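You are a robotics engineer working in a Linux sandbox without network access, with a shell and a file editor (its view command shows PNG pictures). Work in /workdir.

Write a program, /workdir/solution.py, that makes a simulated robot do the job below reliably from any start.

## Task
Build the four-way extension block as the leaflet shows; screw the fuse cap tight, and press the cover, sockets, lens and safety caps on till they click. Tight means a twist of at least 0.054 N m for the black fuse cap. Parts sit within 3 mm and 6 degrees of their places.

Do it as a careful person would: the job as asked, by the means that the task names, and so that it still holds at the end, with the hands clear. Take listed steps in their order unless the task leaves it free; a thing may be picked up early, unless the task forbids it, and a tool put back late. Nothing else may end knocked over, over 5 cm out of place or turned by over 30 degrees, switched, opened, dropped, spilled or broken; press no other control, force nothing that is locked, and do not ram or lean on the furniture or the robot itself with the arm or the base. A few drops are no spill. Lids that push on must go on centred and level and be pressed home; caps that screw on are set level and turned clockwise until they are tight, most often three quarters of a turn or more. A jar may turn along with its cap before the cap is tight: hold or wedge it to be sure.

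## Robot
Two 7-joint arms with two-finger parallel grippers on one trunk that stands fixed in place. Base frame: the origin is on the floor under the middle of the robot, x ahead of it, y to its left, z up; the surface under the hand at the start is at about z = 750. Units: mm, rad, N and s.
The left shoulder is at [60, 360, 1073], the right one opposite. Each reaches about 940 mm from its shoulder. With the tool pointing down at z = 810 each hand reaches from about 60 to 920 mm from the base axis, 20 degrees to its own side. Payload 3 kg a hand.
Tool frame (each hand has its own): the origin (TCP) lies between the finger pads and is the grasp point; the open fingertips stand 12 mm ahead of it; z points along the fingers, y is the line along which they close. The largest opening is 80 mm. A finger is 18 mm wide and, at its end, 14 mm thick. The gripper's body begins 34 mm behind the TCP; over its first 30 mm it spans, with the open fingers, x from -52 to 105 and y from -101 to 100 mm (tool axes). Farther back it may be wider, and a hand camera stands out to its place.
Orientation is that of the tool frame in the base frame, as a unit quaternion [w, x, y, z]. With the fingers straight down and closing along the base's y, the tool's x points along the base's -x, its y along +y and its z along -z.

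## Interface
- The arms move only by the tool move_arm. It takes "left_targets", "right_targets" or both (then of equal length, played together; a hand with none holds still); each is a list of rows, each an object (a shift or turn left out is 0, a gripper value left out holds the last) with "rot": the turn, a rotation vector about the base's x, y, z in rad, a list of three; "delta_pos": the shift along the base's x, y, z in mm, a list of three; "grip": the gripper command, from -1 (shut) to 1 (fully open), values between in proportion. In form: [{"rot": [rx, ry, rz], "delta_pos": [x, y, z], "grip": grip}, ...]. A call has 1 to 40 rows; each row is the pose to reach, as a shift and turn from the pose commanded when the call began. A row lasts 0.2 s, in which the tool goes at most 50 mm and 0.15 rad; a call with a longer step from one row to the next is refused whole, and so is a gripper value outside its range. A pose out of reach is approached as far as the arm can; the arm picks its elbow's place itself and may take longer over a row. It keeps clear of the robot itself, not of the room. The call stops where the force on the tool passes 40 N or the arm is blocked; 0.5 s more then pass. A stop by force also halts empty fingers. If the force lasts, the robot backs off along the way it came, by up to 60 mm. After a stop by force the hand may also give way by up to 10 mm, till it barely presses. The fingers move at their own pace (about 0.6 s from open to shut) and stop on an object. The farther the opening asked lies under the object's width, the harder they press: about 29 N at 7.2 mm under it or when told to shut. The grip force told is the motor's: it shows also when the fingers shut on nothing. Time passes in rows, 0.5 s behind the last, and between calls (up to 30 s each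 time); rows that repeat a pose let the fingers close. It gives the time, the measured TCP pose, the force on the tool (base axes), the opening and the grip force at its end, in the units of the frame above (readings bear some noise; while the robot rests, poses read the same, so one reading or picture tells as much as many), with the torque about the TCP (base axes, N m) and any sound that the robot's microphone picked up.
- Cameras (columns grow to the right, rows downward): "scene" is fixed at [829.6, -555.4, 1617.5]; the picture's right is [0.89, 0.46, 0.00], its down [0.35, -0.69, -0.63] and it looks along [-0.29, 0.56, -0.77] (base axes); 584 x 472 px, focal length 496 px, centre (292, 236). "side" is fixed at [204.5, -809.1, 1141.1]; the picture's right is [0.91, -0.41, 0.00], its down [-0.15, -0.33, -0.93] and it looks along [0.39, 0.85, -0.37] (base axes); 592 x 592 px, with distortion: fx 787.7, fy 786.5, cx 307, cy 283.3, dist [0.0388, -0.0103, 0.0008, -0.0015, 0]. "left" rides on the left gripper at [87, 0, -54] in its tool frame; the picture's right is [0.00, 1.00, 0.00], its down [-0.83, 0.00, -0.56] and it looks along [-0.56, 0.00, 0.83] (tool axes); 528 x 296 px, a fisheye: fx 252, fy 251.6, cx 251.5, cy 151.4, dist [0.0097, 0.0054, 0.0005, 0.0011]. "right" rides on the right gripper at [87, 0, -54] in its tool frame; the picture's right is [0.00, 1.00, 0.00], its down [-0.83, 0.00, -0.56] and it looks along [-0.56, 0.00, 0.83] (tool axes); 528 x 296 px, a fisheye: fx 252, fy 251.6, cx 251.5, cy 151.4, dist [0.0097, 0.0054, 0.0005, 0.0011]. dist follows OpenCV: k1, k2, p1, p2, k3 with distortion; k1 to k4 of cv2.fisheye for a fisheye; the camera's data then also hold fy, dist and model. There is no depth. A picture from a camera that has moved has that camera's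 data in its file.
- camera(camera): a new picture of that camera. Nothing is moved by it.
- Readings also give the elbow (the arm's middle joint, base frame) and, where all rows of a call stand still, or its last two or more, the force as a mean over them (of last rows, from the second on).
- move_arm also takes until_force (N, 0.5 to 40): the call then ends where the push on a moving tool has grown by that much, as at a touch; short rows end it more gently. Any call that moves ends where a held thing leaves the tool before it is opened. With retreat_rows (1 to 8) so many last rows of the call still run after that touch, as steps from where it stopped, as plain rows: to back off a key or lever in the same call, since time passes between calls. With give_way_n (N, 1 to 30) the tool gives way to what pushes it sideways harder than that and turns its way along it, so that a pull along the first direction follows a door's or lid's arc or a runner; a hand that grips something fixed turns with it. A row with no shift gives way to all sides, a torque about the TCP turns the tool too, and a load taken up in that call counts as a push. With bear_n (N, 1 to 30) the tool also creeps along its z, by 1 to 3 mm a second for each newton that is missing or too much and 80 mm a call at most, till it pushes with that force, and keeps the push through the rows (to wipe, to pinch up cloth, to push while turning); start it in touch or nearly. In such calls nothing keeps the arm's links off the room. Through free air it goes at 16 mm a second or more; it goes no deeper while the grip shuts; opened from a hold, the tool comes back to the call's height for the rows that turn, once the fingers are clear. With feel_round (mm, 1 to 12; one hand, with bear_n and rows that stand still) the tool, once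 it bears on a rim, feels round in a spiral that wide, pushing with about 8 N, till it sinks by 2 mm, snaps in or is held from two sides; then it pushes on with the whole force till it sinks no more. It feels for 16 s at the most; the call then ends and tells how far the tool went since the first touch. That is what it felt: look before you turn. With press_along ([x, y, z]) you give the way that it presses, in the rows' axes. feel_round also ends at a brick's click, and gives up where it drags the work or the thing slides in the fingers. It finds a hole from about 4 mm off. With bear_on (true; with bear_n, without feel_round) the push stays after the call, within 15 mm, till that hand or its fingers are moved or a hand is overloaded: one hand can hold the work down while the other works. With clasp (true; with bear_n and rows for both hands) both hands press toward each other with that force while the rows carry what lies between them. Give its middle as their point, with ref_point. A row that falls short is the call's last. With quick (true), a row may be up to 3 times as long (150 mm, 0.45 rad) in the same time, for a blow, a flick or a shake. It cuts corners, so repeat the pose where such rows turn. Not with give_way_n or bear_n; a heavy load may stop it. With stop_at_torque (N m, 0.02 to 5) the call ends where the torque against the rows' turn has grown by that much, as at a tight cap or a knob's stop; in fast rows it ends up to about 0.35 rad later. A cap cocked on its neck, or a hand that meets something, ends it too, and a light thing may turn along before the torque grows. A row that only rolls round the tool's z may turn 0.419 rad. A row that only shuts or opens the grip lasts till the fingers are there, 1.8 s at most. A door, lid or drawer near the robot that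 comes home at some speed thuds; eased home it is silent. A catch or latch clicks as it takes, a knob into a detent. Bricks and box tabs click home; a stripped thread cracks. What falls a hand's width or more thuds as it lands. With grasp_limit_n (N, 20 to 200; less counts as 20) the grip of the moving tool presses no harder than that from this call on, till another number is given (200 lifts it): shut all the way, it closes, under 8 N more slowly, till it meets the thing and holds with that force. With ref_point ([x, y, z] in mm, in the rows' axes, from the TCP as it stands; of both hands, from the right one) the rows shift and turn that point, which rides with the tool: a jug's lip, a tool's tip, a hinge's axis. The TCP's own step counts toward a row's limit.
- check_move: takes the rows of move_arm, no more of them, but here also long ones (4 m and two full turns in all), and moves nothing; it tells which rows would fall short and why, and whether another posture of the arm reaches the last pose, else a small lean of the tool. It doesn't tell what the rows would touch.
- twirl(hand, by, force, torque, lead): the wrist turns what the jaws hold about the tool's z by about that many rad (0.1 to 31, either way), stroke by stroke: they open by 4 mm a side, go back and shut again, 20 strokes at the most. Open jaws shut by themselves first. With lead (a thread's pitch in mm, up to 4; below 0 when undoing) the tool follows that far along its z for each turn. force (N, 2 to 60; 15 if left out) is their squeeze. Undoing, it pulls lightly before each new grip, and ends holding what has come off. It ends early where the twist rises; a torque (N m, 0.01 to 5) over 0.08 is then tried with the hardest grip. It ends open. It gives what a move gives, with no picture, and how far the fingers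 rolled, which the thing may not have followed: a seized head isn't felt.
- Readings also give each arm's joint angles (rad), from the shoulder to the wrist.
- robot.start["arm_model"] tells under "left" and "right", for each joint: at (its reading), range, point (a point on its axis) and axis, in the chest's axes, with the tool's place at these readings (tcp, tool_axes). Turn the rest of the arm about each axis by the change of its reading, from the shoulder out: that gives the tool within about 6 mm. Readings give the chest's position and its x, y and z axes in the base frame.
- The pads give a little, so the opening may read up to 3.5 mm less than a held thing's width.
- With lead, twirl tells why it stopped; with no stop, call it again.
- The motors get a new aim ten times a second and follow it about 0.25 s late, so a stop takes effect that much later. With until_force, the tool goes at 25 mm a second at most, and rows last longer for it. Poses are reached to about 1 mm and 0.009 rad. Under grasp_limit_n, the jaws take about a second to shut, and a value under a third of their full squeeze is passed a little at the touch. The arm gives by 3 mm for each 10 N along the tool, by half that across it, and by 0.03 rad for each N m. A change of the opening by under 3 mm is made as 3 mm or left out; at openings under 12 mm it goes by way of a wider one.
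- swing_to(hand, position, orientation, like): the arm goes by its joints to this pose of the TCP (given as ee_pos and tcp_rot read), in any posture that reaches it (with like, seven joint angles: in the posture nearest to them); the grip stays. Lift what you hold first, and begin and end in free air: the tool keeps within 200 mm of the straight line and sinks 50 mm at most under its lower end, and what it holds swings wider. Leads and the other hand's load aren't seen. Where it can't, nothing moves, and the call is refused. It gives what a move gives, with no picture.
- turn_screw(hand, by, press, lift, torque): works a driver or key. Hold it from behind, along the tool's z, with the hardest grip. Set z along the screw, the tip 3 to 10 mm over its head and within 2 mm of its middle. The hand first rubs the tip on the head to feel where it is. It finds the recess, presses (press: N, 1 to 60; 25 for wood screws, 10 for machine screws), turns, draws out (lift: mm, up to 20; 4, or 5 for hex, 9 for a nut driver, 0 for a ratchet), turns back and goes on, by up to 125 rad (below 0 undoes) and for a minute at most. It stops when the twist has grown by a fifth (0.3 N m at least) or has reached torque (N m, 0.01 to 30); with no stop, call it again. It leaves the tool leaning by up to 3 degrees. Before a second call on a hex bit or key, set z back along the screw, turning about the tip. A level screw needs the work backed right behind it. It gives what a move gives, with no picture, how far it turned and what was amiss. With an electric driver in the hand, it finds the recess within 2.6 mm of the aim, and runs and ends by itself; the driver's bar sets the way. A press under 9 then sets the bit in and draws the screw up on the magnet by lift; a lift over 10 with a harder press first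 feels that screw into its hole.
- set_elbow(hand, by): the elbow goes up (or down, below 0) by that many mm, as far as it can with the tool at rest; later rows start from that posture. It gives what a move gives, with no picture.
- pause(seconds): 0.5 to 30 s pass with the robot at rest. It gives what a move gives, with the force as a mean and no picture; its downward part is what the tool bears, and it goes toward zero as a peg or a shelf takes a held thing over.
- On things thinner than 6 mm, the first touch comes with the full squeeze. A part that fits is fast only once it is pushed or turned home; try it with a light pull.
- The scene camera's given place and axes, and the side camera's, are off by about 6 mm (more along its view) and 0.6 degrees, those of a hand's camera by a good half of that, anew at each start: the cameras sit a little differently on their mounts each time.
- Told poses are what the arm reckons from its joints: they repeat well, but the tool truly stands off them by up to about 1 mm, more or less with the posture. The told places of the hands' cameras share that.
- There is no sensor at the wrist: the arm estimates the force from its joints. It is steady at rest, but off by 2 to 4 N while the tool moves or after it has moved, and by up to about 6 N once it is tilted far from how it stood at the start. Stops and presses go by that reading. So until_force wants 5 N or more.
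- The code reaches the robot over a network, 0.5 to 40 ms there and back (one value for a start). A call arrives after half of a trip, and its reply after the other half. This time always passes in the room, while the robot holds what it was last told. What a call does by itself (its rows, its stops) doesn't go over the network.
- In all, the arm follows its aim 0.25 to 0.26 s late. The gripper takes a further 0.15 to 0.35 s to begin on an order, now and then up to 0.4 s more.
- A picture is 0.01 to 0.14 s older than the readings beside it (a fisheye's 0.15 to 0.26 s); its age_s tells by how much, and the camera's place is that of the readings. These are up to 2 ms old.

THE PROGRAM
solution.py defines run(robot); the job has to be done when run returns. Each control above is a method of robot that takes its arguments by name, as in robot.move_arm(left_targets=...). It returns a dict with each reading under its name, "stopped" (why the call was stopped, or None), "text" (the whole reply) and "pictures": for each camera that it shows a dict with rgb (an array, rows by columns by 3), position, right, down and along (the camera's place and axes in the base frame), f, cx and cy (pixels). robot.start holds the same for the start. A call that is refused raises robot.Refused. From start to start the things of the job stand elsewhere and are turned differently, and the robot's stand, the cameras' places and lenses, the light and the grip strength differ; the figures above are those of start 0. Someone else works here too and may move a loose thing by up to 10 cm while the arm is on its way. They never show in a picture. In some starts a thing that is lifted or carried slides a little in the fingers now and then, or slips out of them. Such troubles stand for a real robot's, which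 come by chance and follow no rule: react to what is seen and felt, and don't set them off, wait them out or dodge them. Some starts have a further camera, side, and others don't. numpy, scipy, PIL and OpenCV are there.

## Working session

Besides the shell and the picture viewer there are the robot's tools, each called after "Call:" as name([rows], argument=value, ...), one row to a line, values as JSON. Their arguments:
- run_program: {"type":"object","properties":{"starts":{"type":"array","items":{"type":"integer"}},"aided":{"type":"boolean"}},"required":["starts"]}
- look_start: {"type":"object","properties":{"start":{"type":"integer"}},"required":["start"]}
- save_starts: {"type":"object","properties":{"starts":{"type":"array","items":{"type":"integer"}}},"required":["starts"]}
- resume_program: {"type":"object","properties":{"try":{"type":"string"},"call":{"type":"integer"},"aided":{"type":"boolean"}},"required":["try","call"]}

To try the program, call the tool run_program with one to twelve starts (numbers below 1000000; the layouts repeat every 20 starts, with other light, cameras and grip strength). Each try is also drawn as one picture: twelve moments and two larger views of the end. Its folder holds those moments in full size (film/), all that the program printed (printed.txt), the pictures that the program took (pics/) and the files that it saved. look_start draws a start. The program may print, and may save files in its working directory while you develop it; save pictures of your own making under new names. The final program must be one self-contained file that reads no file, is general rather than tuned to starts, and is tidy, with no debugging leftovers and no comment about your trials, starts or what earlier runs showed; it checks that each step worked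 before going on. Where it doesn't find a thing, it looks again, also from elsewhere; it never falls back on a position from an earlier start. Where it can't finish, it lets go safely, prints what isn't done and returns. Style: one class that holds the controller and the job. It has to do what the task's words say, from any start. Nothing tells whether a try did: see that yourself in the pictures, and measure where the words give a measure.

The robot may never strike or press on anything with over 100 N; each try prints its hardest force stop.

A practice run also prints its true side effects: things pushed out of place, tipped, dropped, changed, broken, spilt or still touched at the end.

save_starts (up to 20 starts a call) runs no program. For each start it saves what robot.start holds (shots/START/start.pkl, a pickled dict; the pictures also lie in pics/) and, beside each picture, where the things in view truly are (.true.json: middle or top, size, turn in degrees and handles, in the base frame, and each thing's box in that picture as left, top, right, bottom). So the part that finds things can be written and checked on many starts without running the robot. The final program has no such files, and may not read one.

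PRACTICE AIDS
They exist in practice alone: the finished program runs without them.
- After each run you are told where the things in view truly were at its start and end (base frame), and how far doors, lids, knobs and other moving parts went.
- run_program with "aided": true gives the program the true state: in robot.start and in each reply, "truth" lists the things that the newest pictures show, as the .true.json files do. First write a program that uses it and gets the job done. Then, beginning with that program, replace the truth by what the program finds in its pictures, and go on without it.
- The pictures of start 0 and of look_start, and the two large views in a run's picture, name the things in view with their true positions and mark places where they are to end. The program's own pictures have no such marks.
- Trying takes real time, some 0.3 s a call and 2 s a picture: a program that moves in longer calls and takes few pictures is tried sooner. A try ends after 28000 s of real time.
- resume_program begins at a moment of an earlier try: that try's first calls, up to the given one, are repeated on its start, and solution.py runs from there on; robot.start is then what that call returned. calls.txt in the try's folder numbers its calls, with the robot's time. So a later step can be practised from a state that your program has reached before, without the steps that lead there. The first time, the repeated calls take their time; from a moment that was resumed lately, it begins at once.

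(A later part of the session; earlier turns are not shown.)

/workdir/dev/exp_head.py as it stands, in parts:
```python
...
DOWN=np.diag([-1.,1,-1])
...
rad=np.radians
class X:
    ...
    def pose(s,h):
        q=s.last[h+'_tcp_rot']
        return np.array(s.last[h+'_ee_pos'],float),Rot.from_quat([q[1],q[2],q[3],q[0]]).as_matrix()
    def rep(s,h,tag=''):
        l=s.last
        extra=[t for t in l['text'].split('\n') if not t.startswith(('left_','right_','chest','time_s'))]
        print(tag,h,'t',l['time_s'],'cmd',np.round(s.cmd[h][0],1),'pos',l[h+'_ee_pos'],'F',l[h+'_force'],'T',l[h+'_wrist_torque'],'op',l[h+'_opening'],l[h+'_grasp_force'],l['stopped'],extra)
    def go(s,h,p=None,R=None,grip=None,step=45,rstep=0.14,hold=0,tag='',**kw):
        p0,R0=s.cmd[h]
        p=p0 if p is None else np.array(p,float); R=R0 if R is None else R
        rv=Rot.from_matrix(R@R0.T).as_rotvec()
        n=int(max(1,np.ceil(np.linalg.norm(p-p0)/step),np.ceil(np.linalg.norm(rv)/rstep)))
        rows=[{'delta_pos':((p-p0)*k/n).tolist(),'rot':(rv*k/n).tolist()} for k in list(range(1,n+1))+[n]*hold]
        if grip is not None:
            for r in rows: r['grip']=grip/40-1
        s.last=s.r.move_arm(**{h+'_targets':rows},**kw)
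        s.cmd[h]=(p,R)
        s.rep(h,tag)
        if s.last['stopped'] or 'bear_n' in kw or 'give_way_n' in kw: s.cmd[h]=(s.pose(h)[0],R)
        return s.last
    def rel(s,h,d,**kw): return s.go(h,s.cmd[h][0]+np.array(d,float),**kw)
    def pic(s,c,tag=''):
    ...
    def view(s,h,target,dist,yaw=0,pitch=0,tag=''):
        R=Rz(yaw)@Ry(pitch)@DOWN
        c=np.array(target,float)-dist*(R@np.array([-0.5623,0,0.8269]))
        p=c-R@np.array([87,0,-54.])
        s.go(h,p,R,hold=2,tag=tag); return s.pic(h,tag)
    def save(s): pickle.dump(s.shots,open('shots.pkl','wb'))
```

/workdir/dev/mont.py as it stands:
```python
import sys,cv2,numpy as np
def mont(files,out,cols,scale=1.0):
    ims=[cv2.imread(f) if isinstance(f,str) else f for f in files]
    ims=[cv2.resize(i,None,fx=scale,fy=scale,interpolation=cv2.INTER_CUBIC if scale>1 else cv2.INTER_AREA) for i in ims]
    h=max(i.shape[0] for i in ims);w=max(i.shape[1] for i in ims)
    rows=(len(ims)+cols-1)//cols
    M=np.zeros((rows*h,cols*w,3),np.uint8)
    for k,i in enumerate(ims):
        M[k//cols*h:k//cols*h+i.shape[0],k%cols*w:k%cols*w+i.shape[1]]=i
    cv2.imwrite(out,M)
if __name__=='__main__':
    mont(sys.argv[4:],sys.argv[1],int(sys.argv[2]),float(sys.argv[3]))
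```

View /workdir/tmp/m.png

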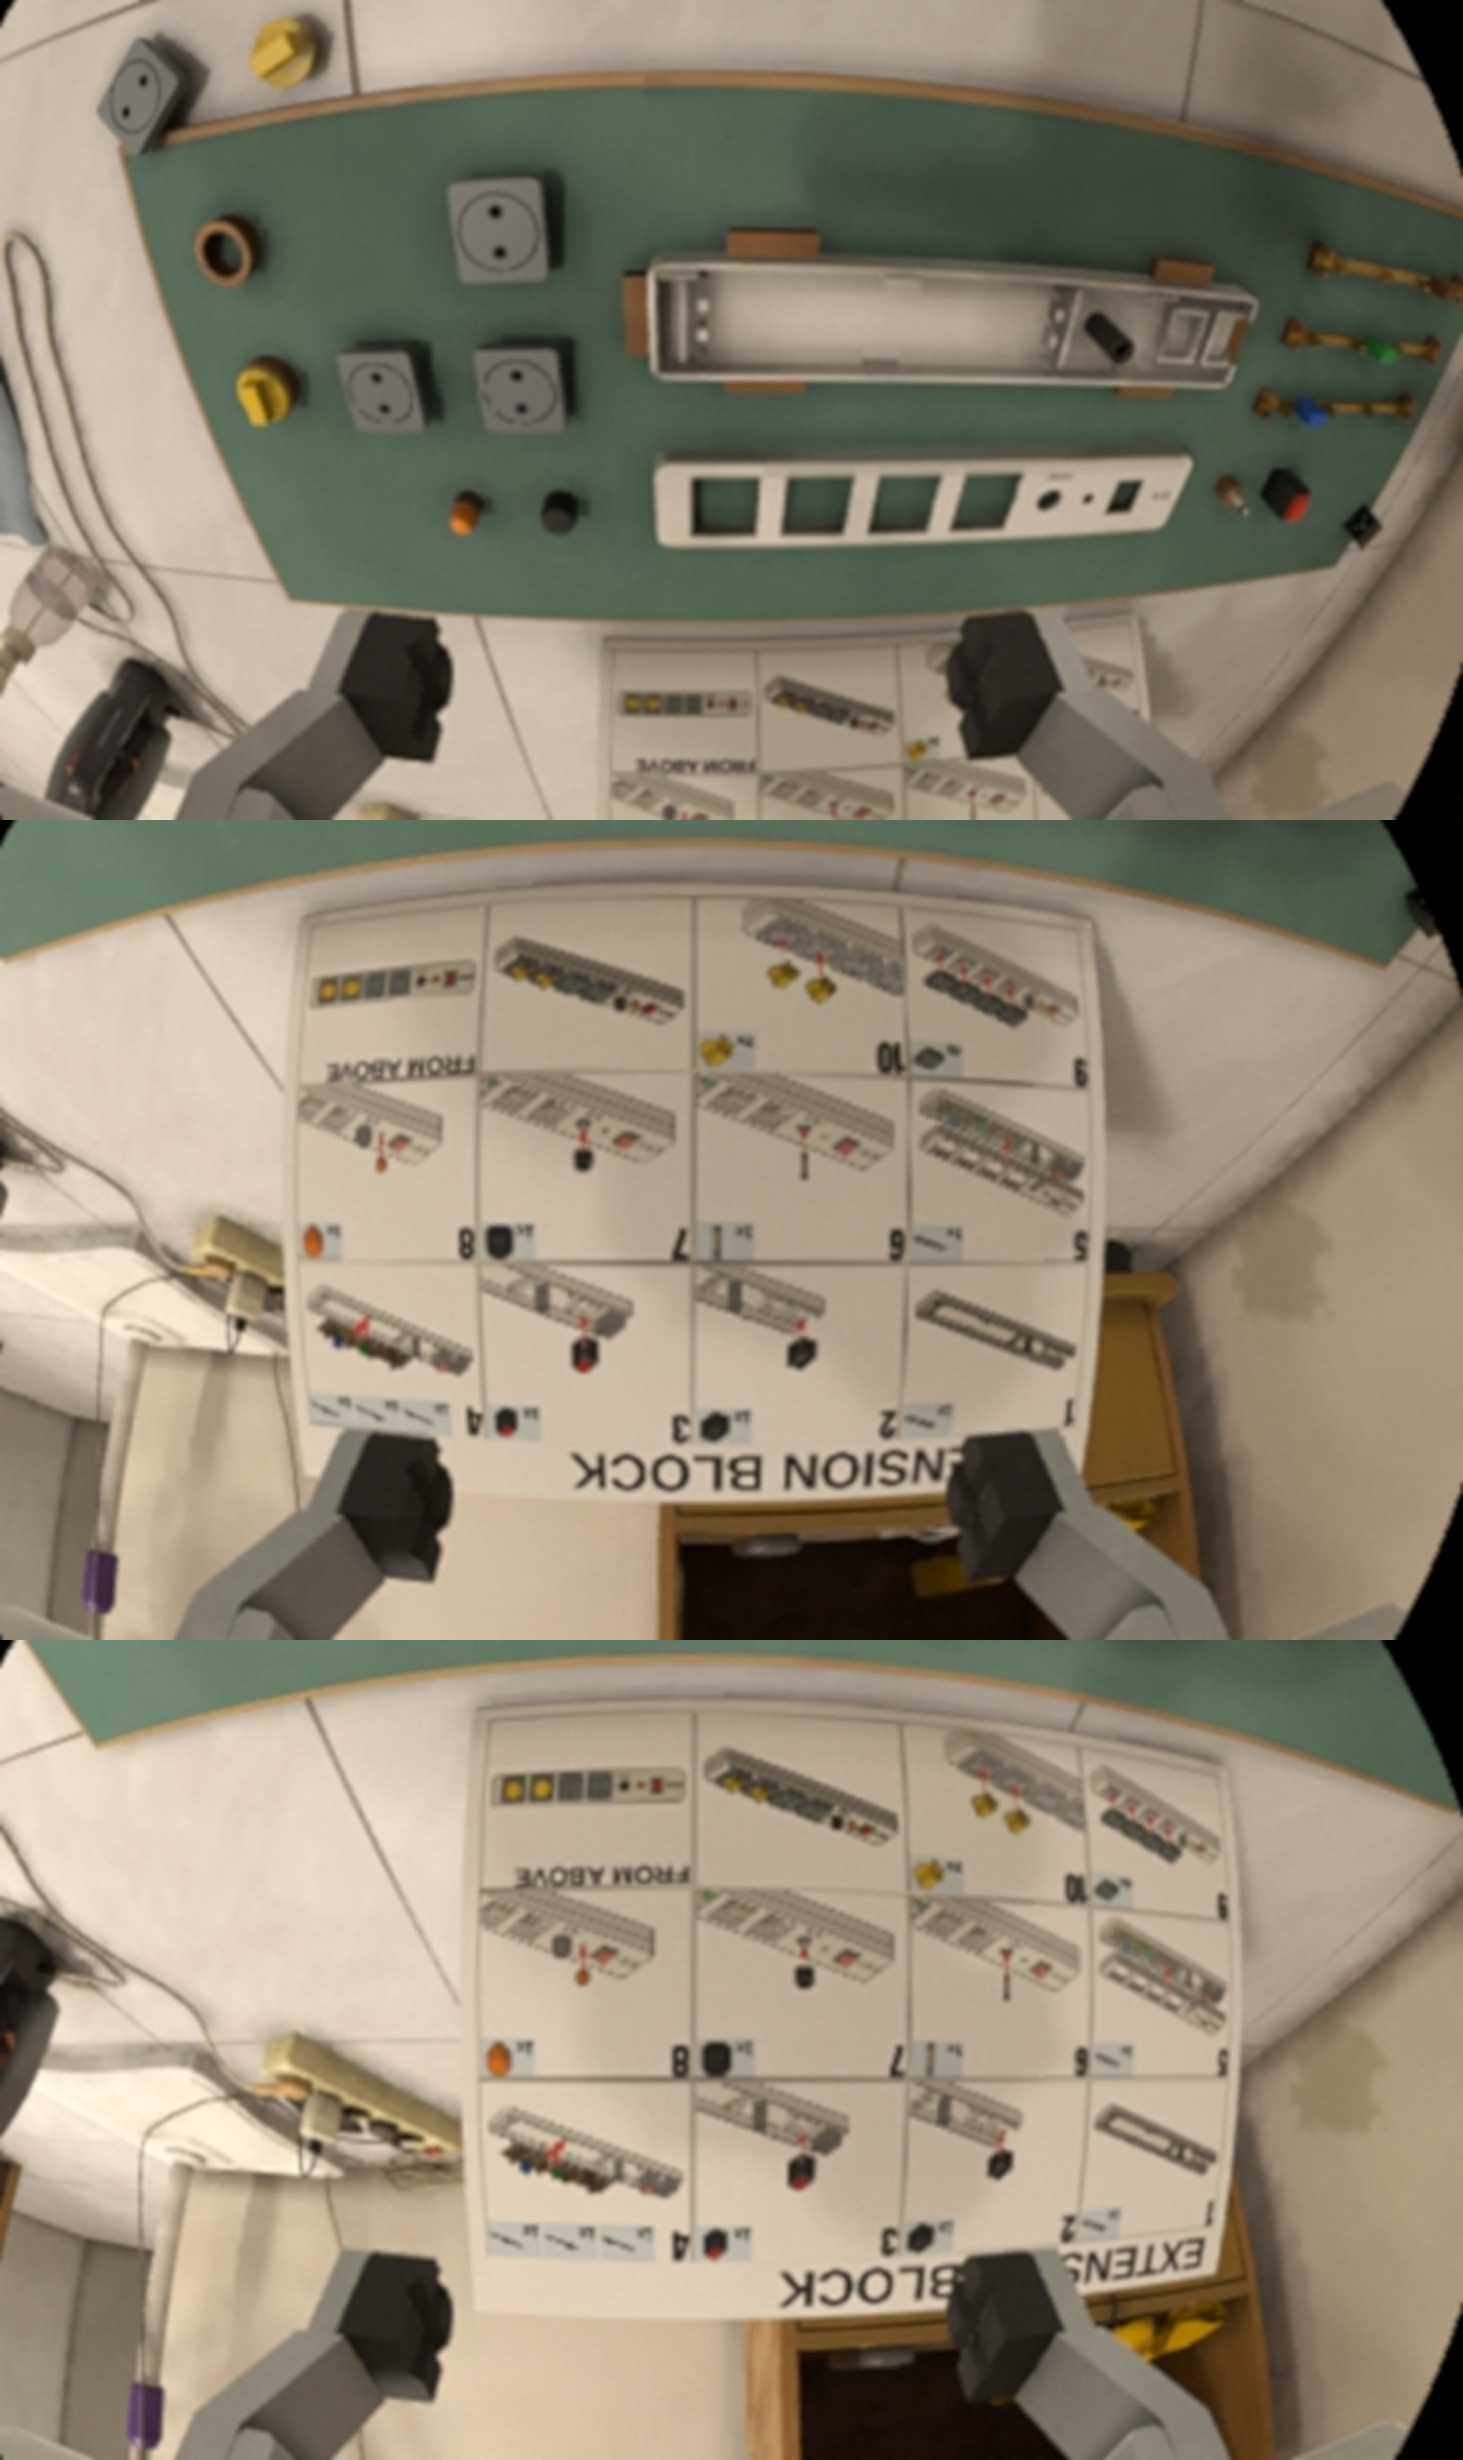

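```bash
cd /workdir; cat > dev/cam.py <<'E'
import numpy as np, cv2, pickle, json, glob
def proj(p,P):
    P=np.asarray(P,float); d=P-np.array(p['position'])
    x=d@np.array(p['right']);y=d@np.array(p['down']);z=d@np.array(p['along'])
    fy=p.get('fy',p['f'])
    if p.get('model')=='fisheye':
        r=np.hypot(x,y)+1e-12;t=np.arctan2(r,z);k=p['dist'];t2=t*t
        s=t*(1+t2*(k[0]+t2*(k[1]+t2*(k[2]+t2*k[3]))))/r
        a,b=x*s,y*s
    else:
        a,b=x/z,y/z
        if 'dist' in p:
            k1,k2,p1,p2,k3=p['dist'];r2=a*a+b*b;g=1+r2*(k1+r2*(k2+r2*k3))
            a,b=a*g+2*p1*a*b+p2*(r2+2*a*a),b*g+p1*(r2+2*b*b)+2*p2*a*b
    return np.stack([p['cx']+p['f']*a,p['cy']+fy*b],-1)
def ray(p,uv):
    uv=np.asarray(uv,float);a=(uv[...,0]-p['cx'])/p['f'];b=(uv[...,1]-p['cy'])/p.get('fy',p['f'])
    if p.get('model')=='fisheye':
        rd=np.hypot(a,b)+1e-12;t=rd.copy();k=p['dist']
        for _ in range(8):
            t2=t*t;t=rd/(1+t2*(k[0]+t2*(k[1]+t2*(k[2]+t2*k[3]))))
        v=np.stack([a/rd*np.sin(t),b/rd*np.sin(t),np.cos(t)],-1)
    else: v=np.stack([a,b,np.ones_like(a)],-1);v/=np.linalg.norm(v,axis=-1,keepdims=True)
    return v@np.array([p['right'],p['down'],p['along']])
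def tri(obs):
    A=np.zeros((3,3));b=np.zeros(3)
    for p,uv in obs:
        v=ray(p,uv);M=np.eye(3)-np.outer(v,v);A+=M;b+=M@np.array(p['position'])
    return np.linalg.solve(A,b)
def plane(p,o,ex,ey,w,h,s):
    u=(np.arange(int(w*s))+.5)/s-w/2;v=(np.arange(int(h*s))+.5)/s-h/2
    P=np.array(o,float)+u[None,:,None]*np.array(ex,float)+v[:,None,None]*np.array(ey,float)
    m=proj(p,P).astype(np.float32)
    return cv2.remap(p['rgb'],m[...,0],m[...,1],cv2.INTER_CUBIC)[...,::-1].copy()
def top(p,o,w,h,s,grid=0):
    # picture right = -y, down = -x (as the robot sees it)
    im=plane(p,o,[0,-1,0],[-1,0,0],w,h,s)
    if grid:
        for k in range(-int(w/2/grid),int(w/2/grid)+1):
            c=int(round((w/2+k*grid)*s-.5));cv2.line(im,(c,0),(c,8),(0,255,255),1);cv2.putText(im,str(-k*grid),(c-10,20),0,.35,(0,255,255))
            for j in range(-int(h/2/grid),int(h/2/grid)+1):
                r=int(round((h/2+j*grid)*s-.5));cv2.circle(im,(c,r),1,(0,0,255),-1)
                if k==0: cv2.putText(im,str(-j*grid),(0,r+4),0,.35,(0,255,255))
    return im
def lastrun(): return sorted(glob.glob('/workdir/runs/*'))[-1]
def shots(run=None): return pickle.load(open((run or lastrun())+'/shots.pkl','rb'))
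E
cd dev; python3 -c "
from cam import *
S=shots();a,b=S[0]['pic'],S[1]['pic']
k=528/1484
for u,v in [((308,930),(484,1733)),((1107,930),(1238,1780)),((310,1505),(482,2342)),((1100,1500),(1232,2302))]:
    print(tri([(a,(u[0]*k,(u[1]-832)*k)),(b,(v[0]*k,(v[1]-1664)*k))]))
print([t for t in S[0]['read'].get('truth',[]) if 'leaf' in t['name']], S[0]['read'].keys())
"
```

```text
[ 831.4652113  -157.9956185   756.68807033]
[845.08631201 275.96853165 731.70729142]
[ 980.38852641 -160.95614417 1018.34720174]
[ 992.61341119  267.73535662 1014.98350083]
[{'name': 'extension block leaflet', 'centre': [930.0, 50.0, 883.0], 'size': [420.0, 193.0, 265.0], 'yaw': -90.0, 'tilt': 0, 'foot_top_z': [750.0, 1015.0]}] dict_keys(['stopped', 'text', 'taken', 'truth'])
```

```bash
cd /workdir; cat > dev/e1.py <<'E'
def run(robot):
    x=X(robot)
    x.go('left',[400,480,1050])
    x.go('right',[600,0,1050])
    for row,t in enumerate((0.735,0.45,0.165)):
        for col in range(4):
            x.view('right',[833+152*t,50+153-102*col,750+265*t],135,0,rad(-26),f'leaf{row}{col}')
    x.go('right',[600,0,1000],DOWN)
    for y in (190,130,50,-30,-90):
        x.view('right',[580,y,775],150,0,rad(34),f'base_top{y}')
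    for y in (190,130,50,-30,-90)[::-1]:
        x.view('right',[580,y,775],130,0,0,f'base_obl{y}')
    x.go('right',[600,0,950],DOWN)
    for y in (170,50,-70):
        x.view('right',[690,y,775],150,0,rad(34),f'cover_top{y}')
    for n,p in dict(fcap=[700,-170,770],lens=[700,-225,777],sock=[535,-180,769],cap=[617,-330,776],cap2=[444,-280,762],sock2=[448,-369,763]).items():
        x.view('right',p,140,0,rad(34),n+'_top')
        x.view('right',p,120,0,rad(-25),n+'_obl')
        x.rel('right',[0,0,60])
    x.go('right',[450,-350,1000],DOWN)
    for n,p in dict(brown=[525,355,778],green=[575,355,778],blue=[625,355,778],switch=[695,325,779],fuse=[695,270,778],inlet=[744,474,773]).items():
        x.view('left',p,150,0,rad(34),n+'_top')
        x.view('left',p,125,0,rad(-20),n+'_obl')
        x.rel('left',[0,0,60])
    x.view('left',[744,474,773],125,rad(57),rad(-20),'inlet_o2')
    x.rel('left',[0,0,60])
    x.view('left',[695,325,779],125,rad(90),rad(-10),'switch_o2')
    x.rel('left',[0,0,60])
    x.view('left',[580,185,779],135,rad(90),rad(0),'base_e1')
    x.rel('left',[0,0,60],R=DOWN)
    x.view('left',[580,185,779],135,rad(-90),rad(0),'base_e2')
    x.view('left',[580,185,779],125,rad(-90),rad(-25),'base_e3')
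    x.rel('left',[0,0,60],R=DOWN)
    x.save()
E
cat dev/exp_head.py dev/e1.py > solution.py
```

```text
(no output)
```

Call:
run_program(starts=[0], aided=true)

```text
start 0: the program ran to its end; ended at 141 s after 129 calls; force stops 0; side effects: none; picture: runs/003_start0/film.png
truly, at the start (base frame, mm): black mains inlet middle [744.0, 474.0, 773.0], turned 57.0 degrees; brown contact rail middle [525.0, 355.0, 778.0], turned -90.0 degrees; green contact rail middle [575.0, 355.0, 778.0], turned -90.0 degrees; blue contact rail middle [625.0, 355.0, 778.0], turned -90.0 degrees; red push switch middle [695.0, 325.0, 779.0], turned -90.0 degrees; cartridge fuse middle [695.0, 270.0, 778.0], turned -90.0 degrees; white extension block cover middle [690.0, 50.0, 769.0], turned -90.0 degrees; black fuse cap middle [700.0, -170.0, 770.0], turned -90.0 degrees; orange pilot lens middle [700.0, -225.0, 777.0], turned -90.0 degrees; grey socket insert middle [535.0, -180.0, 769.0], turned -90.0 degrees; grey socket insert middle [448.0, -369.0, 763.0], turned 45.0 degrees; grey socket insert middle [617.0, -180.0, 769.0], turned -90.0 degrees; grey socket insert middle [617.0, -255.0, 769.0], turned -90.0 degrees; yellow safety cap middle [444.0, -280.0, 762.0], turned -159.0 degrees; yellow safety cap middle [617.0, -330.0, 776.0], turned -90.0 degrees; white extension block base middle [580.0, 50.0, 778.0], turned -90.0 degrees
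truly, at the end (base frame, mm): black mains inlet middle [744.0, 474.0, 773.0], turned 57.0 degrees; brown contact rail middle [525.0, 355.0, 778.0], turned -90.0 degrees; green contact rail middle [575.0, 355.0, 778.0], turned -90.0 degrees; blue contact rail middle [625.0, 355.0, 778.0], turned -90.0 degrees; red push switch middle [695.0, 325.0, 779.0], turned -90.0 degrees; cartridge fuse middle [695.0, 270.0, 778.0], turned -90.0 degrees; white extension block cover middle [690.0, 50.0, 769.0], turned -90.0 degrees; black fuse cap middle [700.0, -170.0, 770.0], turned -90.0 degrees; orange pilot lens middle [700.0, -225.0, 777.0], turned -90.0 degrees; grey socket insert middle [535.0, -180.0, 769.0], turned -90.0 degrees; grey socket insert middle [448.0, -369.0, 763.0], turned 45.0 degrees; grey socket insert middle [617.0, -180.0, 769.0], turned -90.0 degrees; grey socket insert middle [617.0, -255.0, 769.0], turned -90.0 degrees; yellow safety cap middle [444.0, -280.0, 762.0], turned -159.0 degrees; yellow safety cap middle [617.0, -330.0, 776.0], turned -90.0 degrees; white extension block base middle [580.0, 50.0, 778.0], turned -90.0 degrees
bout the tool's z of: [4.538, -2.618]"]
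inlet_top left t 118.0 cmd [785.4 474.  829.6] pos [767.5, 442.6, 839.7] F [0.4, -0.4, -2.6] T [0.24, 0.2, 0.29] op 80.0 0.0 None ['left hand out of reach, approached as far as the arm can: row 6 (row 6: the arm is stretched; short by 4.0 mm and 0.017 rad)', "left joints allow a turn about the tool's z of: [3.665, -2.269]"]
inlet_obl left t 120.6 cmd [742.8 474.  825.1] pos [725.1, 442.6, 835.2] F [2.1, -0.3, -1.0] T [0.2, 0.08, -0.05] op 80.0 0.0 None ["left joints allow a turn about the tool's z of: [4.363, -3.142]"]
 left t 121.7 cmd [742.8 474.  885.1] pos [724.8, 441.9, 895.9] F [0.1, -1.5, -0.3] T [0.22, 0.04, -0.05] op 80.0 0.0 None ["left joints allow a turn about the tool's z of: [4.363, -3.142]"]
inlet_o2 left t 124.2 cmd [743.4 473.  825.1] pos [726.0, 441.2, 835.7] F [1.5, 0.0, -0.4] T [0.21, 0.19, 0.0] op 80.0 0.0 None ["left joints allow a turn about the tool's z of: [5.411, -1.571]"]
 left t 125.2 cmd [743.4 473.  885.1] pos [725.6, 441.2, 895.0] F [1.6, 0.2, -0.4] T [0.04, 0.27, -0.06] op 80.0 0.0 None ["left joints allow a turn about the tool's z of: [5.236, -1.571]"]
switch_o2 left t 127.1 cmd [695.  332.9 830.5] pos [677.1, 300.9, 840.9] F [0.8, -0.5, -1.2] T [0.11, 0.2, 0.18] op 80.0 0.0 None ["left joints allow a turn about the tool's z of: [5.76, -0.873]"]
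 left t 128.2 cmd [695.  332.9 890.5] pos [677.1, 300.9, 900.9] F [-1.3, -0.4, 0.7] T [0.06, -0.02, -0.06] op 80.0 0.2 None ["left joints allow a turn about the tool's z of: [5.76, -0.873]"]
base_e1 left t 130.1 cmd [580.  196.1 836.6] pos [562.2, 164.7, 846.8] F [-0.4, 0.3, -1.9] T [0.04, 0.05, 0.08] op 80.0 0.1 None ["left joints allow a turn about the tool's z of: [5.934, -0.524]"]
 left t 133.0 cmd [580.  196.1 896.6] pos [562.1, 164.3, 906.7] F [0.7, -0.4, -0.1] T [0.24, 0.16, 0.09] op 80.0 0.0 None ["left joints allow a turn about the tool's z of: [4.189, -2.269]"]
base_e2 left t 136.3 cmd [580.  173.9 836.6] pos [562.3, 141.8, 846.6] F [1.5, -0.5, -0.7] T [0.32, 0.29, 0.29] op 80.0 0.1 None ["left joints allow a turn about the tool's z of: [3.142, -4.014]"]
base_e3 left t 138.1 cmd [580.  190.7 830.8] pos [562.3, 158.8, 841.2] F [0.1, -0.7, -1.5] T [0.16, -0.2, 0.12] op 80.0 0.1 None ["left joints allow a turn about the tool's z of: [1.396, -4.363]"]
 left t 141.0 cmd [580.  190.7 890.8] pos [562.5, 159.5, 901.0] F [0.9, 0.7, 0.1] T [0.04, 0.25, -0.06] op 80.0 0.1 None ["left joints allow a turn about the tool's z of: [4.189, -2.269]"]
```

```bash
cd /workdir/dev; grep -n "reach" ../runs/003_start0/printed.txt | cut -c1-330; python3 -c "
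from cam import *
from mont import mont
S={s['tag']:s['pic'] for s in shots()}
e=np.array([152,0,265.]);e/=np.linalg.norm(e)
ims=[]
for row,t in enumerate((0.735,0.45,0.165)):
    for col in range(4):
        ims.append(plane(S[f'leaf{row}{col}'],[833+152*t,50+153-102*col,750+265*t],[0,-1,0],-e,112,100,4))
mont(ims,'../tmp/m.png',4)
"
```

```text
3:leaf00 right t 5.2 cmd [ 929.4  203.  1001.4] pos [751.8, 94.3, 1026.9] F [1.2, 0.2, -0.8] T [0.08, 0.09, -0.21] op 80.0 0.1 None ['right hand out of reach, approached as far as the arm can: row 5 (row 5: the arm is stretched; short by 36.0 mm and 0.035 rad)', "right joints allow a turn about the tool's z of: [1.396, -4.363]"]
43:cap2_obl right t 77.7 cmd [ 442.6 -280.   811.2] pos [281.5, -389.1, 835.9] F [0.5, 1.4, -0.1] T [-0.1, 0.16, -0.27] op 80.0 0.1 None ['right hand out of reach, approached as far as the arm can: row 6 (row 6: joint 4 at its end (1 is at the shoulder); short by 5.0 mm and 0.105 rad)', "right joints allow a turn about the tool'
64:inlet_top left t 118.0 cmd [785.4 474.  829.6] pos [767.5, 442.6, 839.7] F [0.4, -0.4, -2.6] T [0.24, 0.2, 0.29] op 80.0 0.0 None ['left hand out of reach, approached as far as the arm can: row 6 (row 6: the arm is stretched; short by 4.0 mm and 0.017 rad)', "left joints allow a turn about the tool's z of: [3.665, -2.269]"]
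```

View /workdir/tmp/m.png

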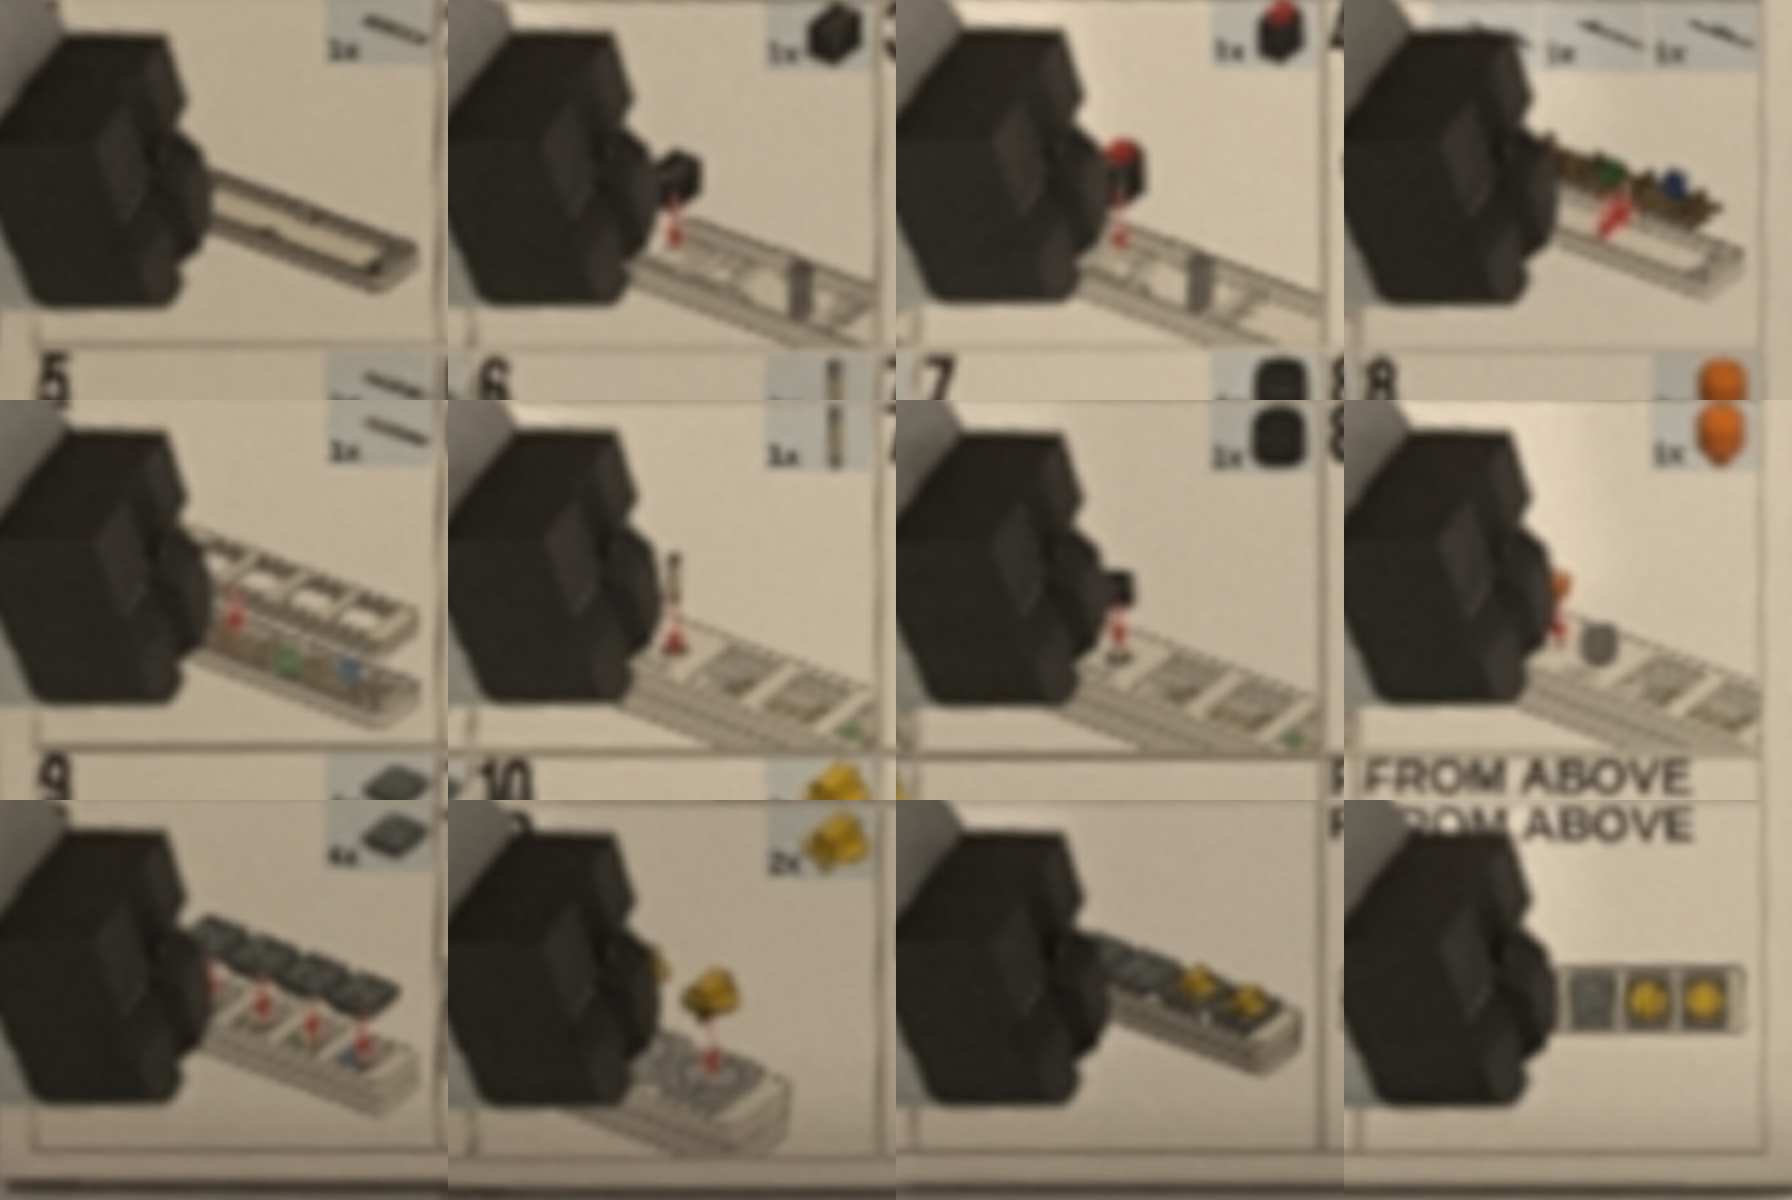

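```bash
cd /workdir; python3 - <<'E'
s=open('dev/exp_head.py').read()
s=s.replace("        return s.last\n","        if 'out of reach' in s.last['text']: s.cmd[h]=s.pose(h)\n        return s.last\n",1)
s=s.replace("'left_','right_','chest','time_s'","'left_','right_','chest','time_s','left joints','right joints'")
open('dev/exp_head.py','w').write(s)
s=open('dev/e1.py').read()
s=s.replace("""    x.go('left',[400,480,1050])
    x.go('right',[600,0,1050])
    for row,t in enumerate((0.735,0.45,0.165)):
        for col in range(4):
            x.view('right',[833+152*t,50+153-102*col,750+265*t],135,0,rad(-26),f'leaf{row}{col}')
""","""    x.go('right',[450,-350,1050])
    for h,cols in (('left',(0,1)),('right',(2,3))):
        for row,t in enumerate((0.735,0.45,0.165)):
            for col in cols:
                x.view(h,[833+152*t,50+153-102*col,750+265*t],140,0,rad(-40),f'leaf{row}{col}')
        x.rel(h,[-100,0,100])
        if h=='left': x.go('left',[400,480,1050],DOWN)
""").replace("x.view('left',p,150,0,rad(34),n+'_top')","x.view('left',p,150,0,rad(25),n+'_top')")
open('dev/e1.py','w').write(s)
E
cat dev/exp_head.py dev/e1.py > solution.py
```

```text
(no output)
```

Call:
run_program(starts=[0], aided=true)

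```text
start 0: the program ran to its end; ended at 146 s after 131 calls; force stops 0; side effects: none; picture: runs/004_start0/film.png
truly, at the start (base frame, mm): black mains inlet middle [744.0, 474.0, 773.0], turned 57.0 degrees; brown contact rail middle [525.0, 355.0, 778.0], turned -90.0 degrees; green contact rail middle [575.0, 355.0, 778.0], turned -90.0 degrees; blue contact rail middle [625.0, 355.0, 778.0], turned -90.0 degrees; red push switch middle [695.0, 325.0, 779.0], turned -90.0 degrees; cartridge fuse middle [695.0, 270.0, 778.0], turned -90.0 degrees; white extension block cover middle [690.0, 50.0, 769.0], turned -90.0 degrees; black fuse cap middle [700.0, -170.0, 770.0], turned -90.0 degrees; orange pilot lens middle [700.0, -225.0, 777.0], turned -90.0 degrees; grey socket insert middle [535.0, -180.0, 769.0], turned -90.0 degrees; grey socket insert middle [448.0, -369.0, 763.0], turned 45.0 degrees; grey socket insert middle [617.0, -180.0, 769.0], turned -90.0 degrees; grey socket insert middle [617.0, -255.0, 769.0], turned -90.0 degrees; yellow safety cap middle [444.0, -280.0, 762.0], turned -159.0 degrees; yellow safety cap middle [617.0, -330.0, 776.0], turned -90.0 degrees; white extension block base middle [580.0, 50.0, 778.0], turned -90.0 degrees
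truly, at the end (base frame, mm): black mains inlet middle [744.0, 474.0, 773.0], turned 57.0 degrees; brown contact rail middle [525.0, 355.0, 778.0], turned -90.0 degrees; green contact rail middle [575.0, 355.0, 778.0], turned -90.0 degrees; blue contact rail middle [625.0, 355.0, 778.0], turned -90.0 degrees; red push switch middle [695.0, 325.0, 779.0], turned -90.0 degrees; cartridge fuse middle [695.0, 270.0, 778.0], turned -90.0 degrees; white extension block cover middle [690.0, 50.0, 769.0], turned -90.0 degrees; black fuse cap middle [700.0, -170.0, 770.0], turned -90.0 degrees; orange pilot lens middle [700.0, -225.0, 777.0], turned -90.0 degrees; grey socket insert middle [535.0, -180.0, 769.0], turned -90.0 degrees; grey socket insert middle [448.0, -369.0, 763.0], turned 45.0 degrees; grey socket insert middle [617.0, -180.0, 769.0], turned -90.0 degrees; grey socket insert middle [617.0, -255.0, 769.0], turned -90.0 degrees; yellow safety cap middle [444.0, -280.0, 762.0], turned -159.0 degrees; yellow safety cap middle [617.0, -330.0, 776.0], turned -90.0 degrees; white extension block base middle [580.0, 50.0, 778.0], turned -90.0 degrees
, 0.06, 0.05] op 80.0 0.0 None []
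switch_top left t 113.2 cmd [727.  325.  841.4] pos [727.5, 324.8, 841.8] F [0.1, -0.3, -1.7] T [0.04, -0.01, 0.34] op 80.0 0.1 None []
switch_obl left t 115.3 cmd [693.8 325.  831.1] pos [693.6, 325.1, 831.4] F [1.9, -0.1, -0.2] T [0.29, 0.34, 0.09] op 80.0 0.1 None []
 left t 116.3 cmd [693.8 325.  891.1] pos [693.4, 324.9, 890.8] F [1.7, 0.0, -0.9] T [-0.01, 0.23, -0.05] op 80.0 0.1 None []
fuse_top left t 118.4 cmd [727.  270.  840.4] pos [726.8, 270.4, 839.9] F [0.7, 0.0, -2.4] T [0.16, 0.17, 0.34] op 80.0 0.1 None []
fuse_obl left t 120.5 cmd [693.8 270.  830.1] pos [693.4, 270.1, 830.3] F [2.5, -0.1, -0.9] T [0.12, 0.22, 0.06] op 80.0 0.1 None []
 left t 121.5 cmd [693.8 270.  890.1] pos [693.5, 269.9, 889.6] F [-0.5, -1.6, -0.7] T [0.19, 0.0, -0.03] op 80.0 0.1 None []
inlet_top left t 123.8 cmd [776.  474.  835.4] pos [771.5, 464.8, 837.9] F [0.7, 0.9, -1.2] T [0.08, 0.09, 0.22] op 80.0 0.0 None ['left hand out of reach, approached as far as the arm can: row 6 (row 6: the arm is stretched; short by 10.0 mm and 0.035 rad)']
inlet_obl left t 126.2 cmd [742.8 474.  825.1] pos [743.1, 474.8, 824.4] F [2.1, -0.4, -0.6] T [0.09, 0.16, 0.03] op 80.0 0.1 None []
 left t 127.2 cmd [742.8 474.  885.1] pos [743.0, 474.3, 884.3] F [0.4, -0.2, -1.0] T [0.05, 0.02, 0.03] op 80.0 0.0 None []
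inlet_o2 left t 129.7 cmd [743.4 473.  825.1] pos [743.5, 472.8, 825.4] F [1.7, 0.2, 0.7] T [-0.01, 0.25, 0.25] op 80.0 0.1 None []
 left t 130.8 cmd [743.4 473.  885.1] pos [742.7, 473.3, 885.2] F [0.6, -1.1, 0.4] T [0.21, 0.06, -0.15] op 80.0 0.1 None []
switch_o2 left t 132.7 cmd [695.  332.9 830.5] pos [695.0, 333.1, 830.0] F [1.9, 0.1, -0.8] T [-0.06, 0.31, 0.2] op 80.0 0.1 None []
 left t 133.6 cmd [695.  332.9 890.5] pos [694.8, 333.0, 890.0] F [1.1, -0.7, -0.7] T [0.16, 0.18, 0.1] op 80.0 0.2 None []
base_e1 left t 135.5 cmd [580.  196.1 836.6] pos [579.7, 196.3, 835.9] F [2.8, -1.3, 0.3] T [0.18, 0.37, 0.24] op 80.0 0.1 None []
 left t 138.4 cmd [580.  196.1 896.6] pos [579.9, 195.8, 895.9] F [0.0, -1.4, -1.4] T [0.29, 0.07, 0.05] op 80.0 0.1 None []
base_e2 left t 141.8 cmd [580.  173.9 836.6] pos [580.0, 174.0, 836.2] F [0.8, -2.1, -0.6] T [0.3, 0.19, -0.04] op 80.0 0.0 None []
base_e3 left t 143.5 cmd [580.  190.7 830.8] pos [580.1, 190.9, 830.5] F [0.2, -0.5, 0.0] T [0.11, -0.06, 0.14] op 80.0 0.1 None []
 left t 146.4 cmd [580.  190.7 890.8] pos [580.6, 191.6, 890.4] F [0.5, -0.5, -0.7] T [0.18, 0.01, 0.01] op 80.0 0.1 None []
```

```bash
cd /workdir/dev; grep -n "reach" ../runs/004_start0/printed.txt | cut -c1-300; python3 -c "
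from cam import *
from mont import mont
S={s['tag']:s['pic'] for s in shots()}
e=np.array([152,0,265.]);e/=np.linalg.norm(e)
ims=[]
for row,t in enumerate((0.735,0.45,0.165)):
    for col in range(4):
        ims.append(plane(S[f'leaf{row}{col}'],[833+152*t,50+153-102*col,750+265*t],[0,-1,0],-e,112,100,4))
mont(ims,'../tmp/m.png',4)
"
```

```text
10:leaf02 right t 20.0 cmd [911.4  -1.  997.4] pos [898.8, -9.9, 998.3] F [1.1, -0.6, 0.8] T [-0.02, 0.36, -0.27] op 80.0 0.0 None ['right hand out of reach, approached as far as the arm can: row 13 (row 13: the arm is stretched; short by 15.0 mm and 0.017 rad)']
18:base_top190 right t 34.3 cmd [621.4 190.  831.6] pos [614.3, 129.6, 885.2] F [0.7, -0.3, -2.2] T [0.02, 0.24, -0.15] op 80.0 0.0 None ['right hand out of reach, approached as far as the arm can: row 5 (row 5: the arm is stretched; short by 39.0 mm and 0.087 rad)']
19:base_top130 right t 35.0 cmd [621.4 130.  831.6] pos [613.9, 128.0, 883.0] F [-0.2, 0.0, -1.6] T [-0.07, -0.01, -0.05] op 80.0 0.2 None ['right hand out of reach, approached as far as the arm can: row 1 (row 1: the arm is stretched; short by 25.0 mm and 0.087 rad)']
29:cover_top170 right t 50.3 cmd [731.4 170.  831.6] pos [666.4, 87.0, 889.3] F [-1.2, 1.0, -1.8] T [0.04, -0.06, 0.01] op 80.0 0.1 None ['right hand out of reach, approached as far as the arm can: row 4 (row 4: the arm is stretched; short by 39.0 mm and 0.087 rad)']
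30:cover_top50 right t 51.0 cmd [731.4  50.  831.6] pos [665.9, 85.7, 888.3] F [-1.4, 1.8, -1.8] T [-0.21, -0.1, -0.02] op 80.0 0.1 None ['right hand out of reach, approached as far as the arm can: row 1 (row 1: the arm is stretched; short by 30.0 mm and 0.087 rad)']
31:cover_top-70 right t 51.8 cmd [731.4 -70.  831.6] pos [670.7, 72.3, 884.6] F [-1.5, -0.2, -0.8] T [-0.04, -0.19, -0.13] op 80.0 0.1 None ['right hand out of reach, approached as far as the arm can: row 1 (row 1: the arm is stretched; short by 30.0 mm and 0.052 rad)']
32:fcap_top right t 53.3 cmd [ 741.4 -170.   816.6] pos [707.4, -59.1, 847.5] F [0.3, 1.3, 0.2] T [-0.15, 0.2, 0.04] op 80.0 0.1 None ['right hand out of reach, approached as far as the arm can: row 4 (row 4: the arm is stretched; short by 32.0 mm and 0.035 rad)']
35:lens_top right t 60.1 cmd [ 741.4 -225.   823.6] pos [737.7, -222.7, 825.7] F [-0.5, 1.9, -1.4] T [-0.2, 0.23, -0.04] op 80.0 0.1 None ['right hand out of reach, approached as far as the arm can: row 8 (row 8: the arm is stretched; short by 6.0 mm and 0.07 rad)']
66:inlet_top left t 123.8 cmd [776.  474.  835.4] pos [771.5, 464.8, 837.9] F [0.7, 0.9, -1.2] T [0.08, 0.09, 0.22] op 80.0 0.0 None ['left hand out of reach, approached as far as the arm can: row 6 (row 6: the arm is stretched; short by 10.0 mm and 0.035 rad)']
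```

View /workdir/tmp/m.png

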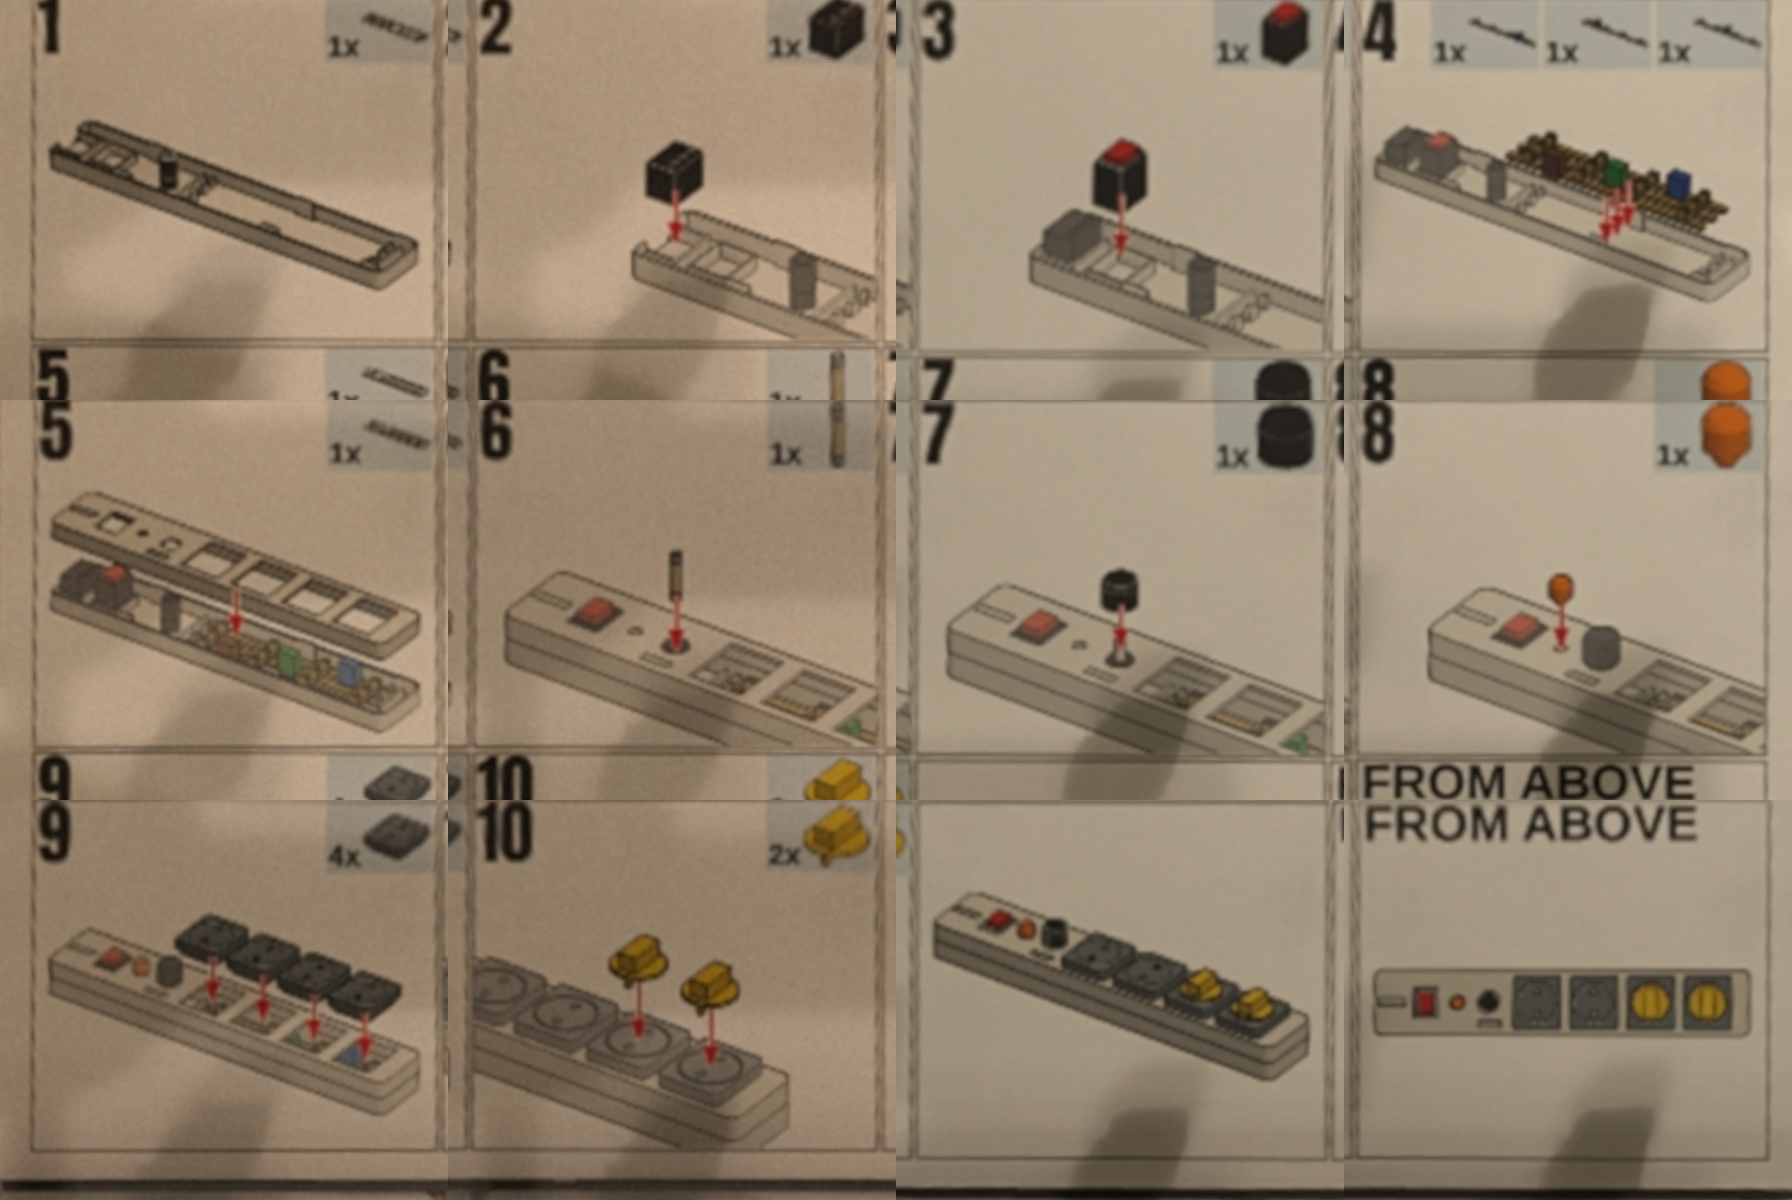

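```bash
cd /workdir/dev; python3 -c "
from cam import *
from mont import mont
S={s['tag']:s['pic'] for s in shots()}
c=lambda t:S[t]['rgb'][::-1,::-1,::-1][36:276,96:456]
mont([c(t) for t in ['base_obl190','base_obl130','base_obl-90','base_top-90','base_e1','base_e3']],'../tmp/m.png',2,2.4)
c=lambda t:S[t]['rgb'][::-1,::-1,::-1][75:215,206:346]
mont([c(t) for t in 'fcap_obl lens_top lens_obl sock_top sock_obl cap_top cap_obl cap2_top cap2_obl sock2_obl switch_top switch_obl switch_o2 fuse_top fuse_obl inlet_top inlet_obl inlet_o2'.split()],'../tmp/m2.png',5,2.7)
"
```

```text
(no output)
```

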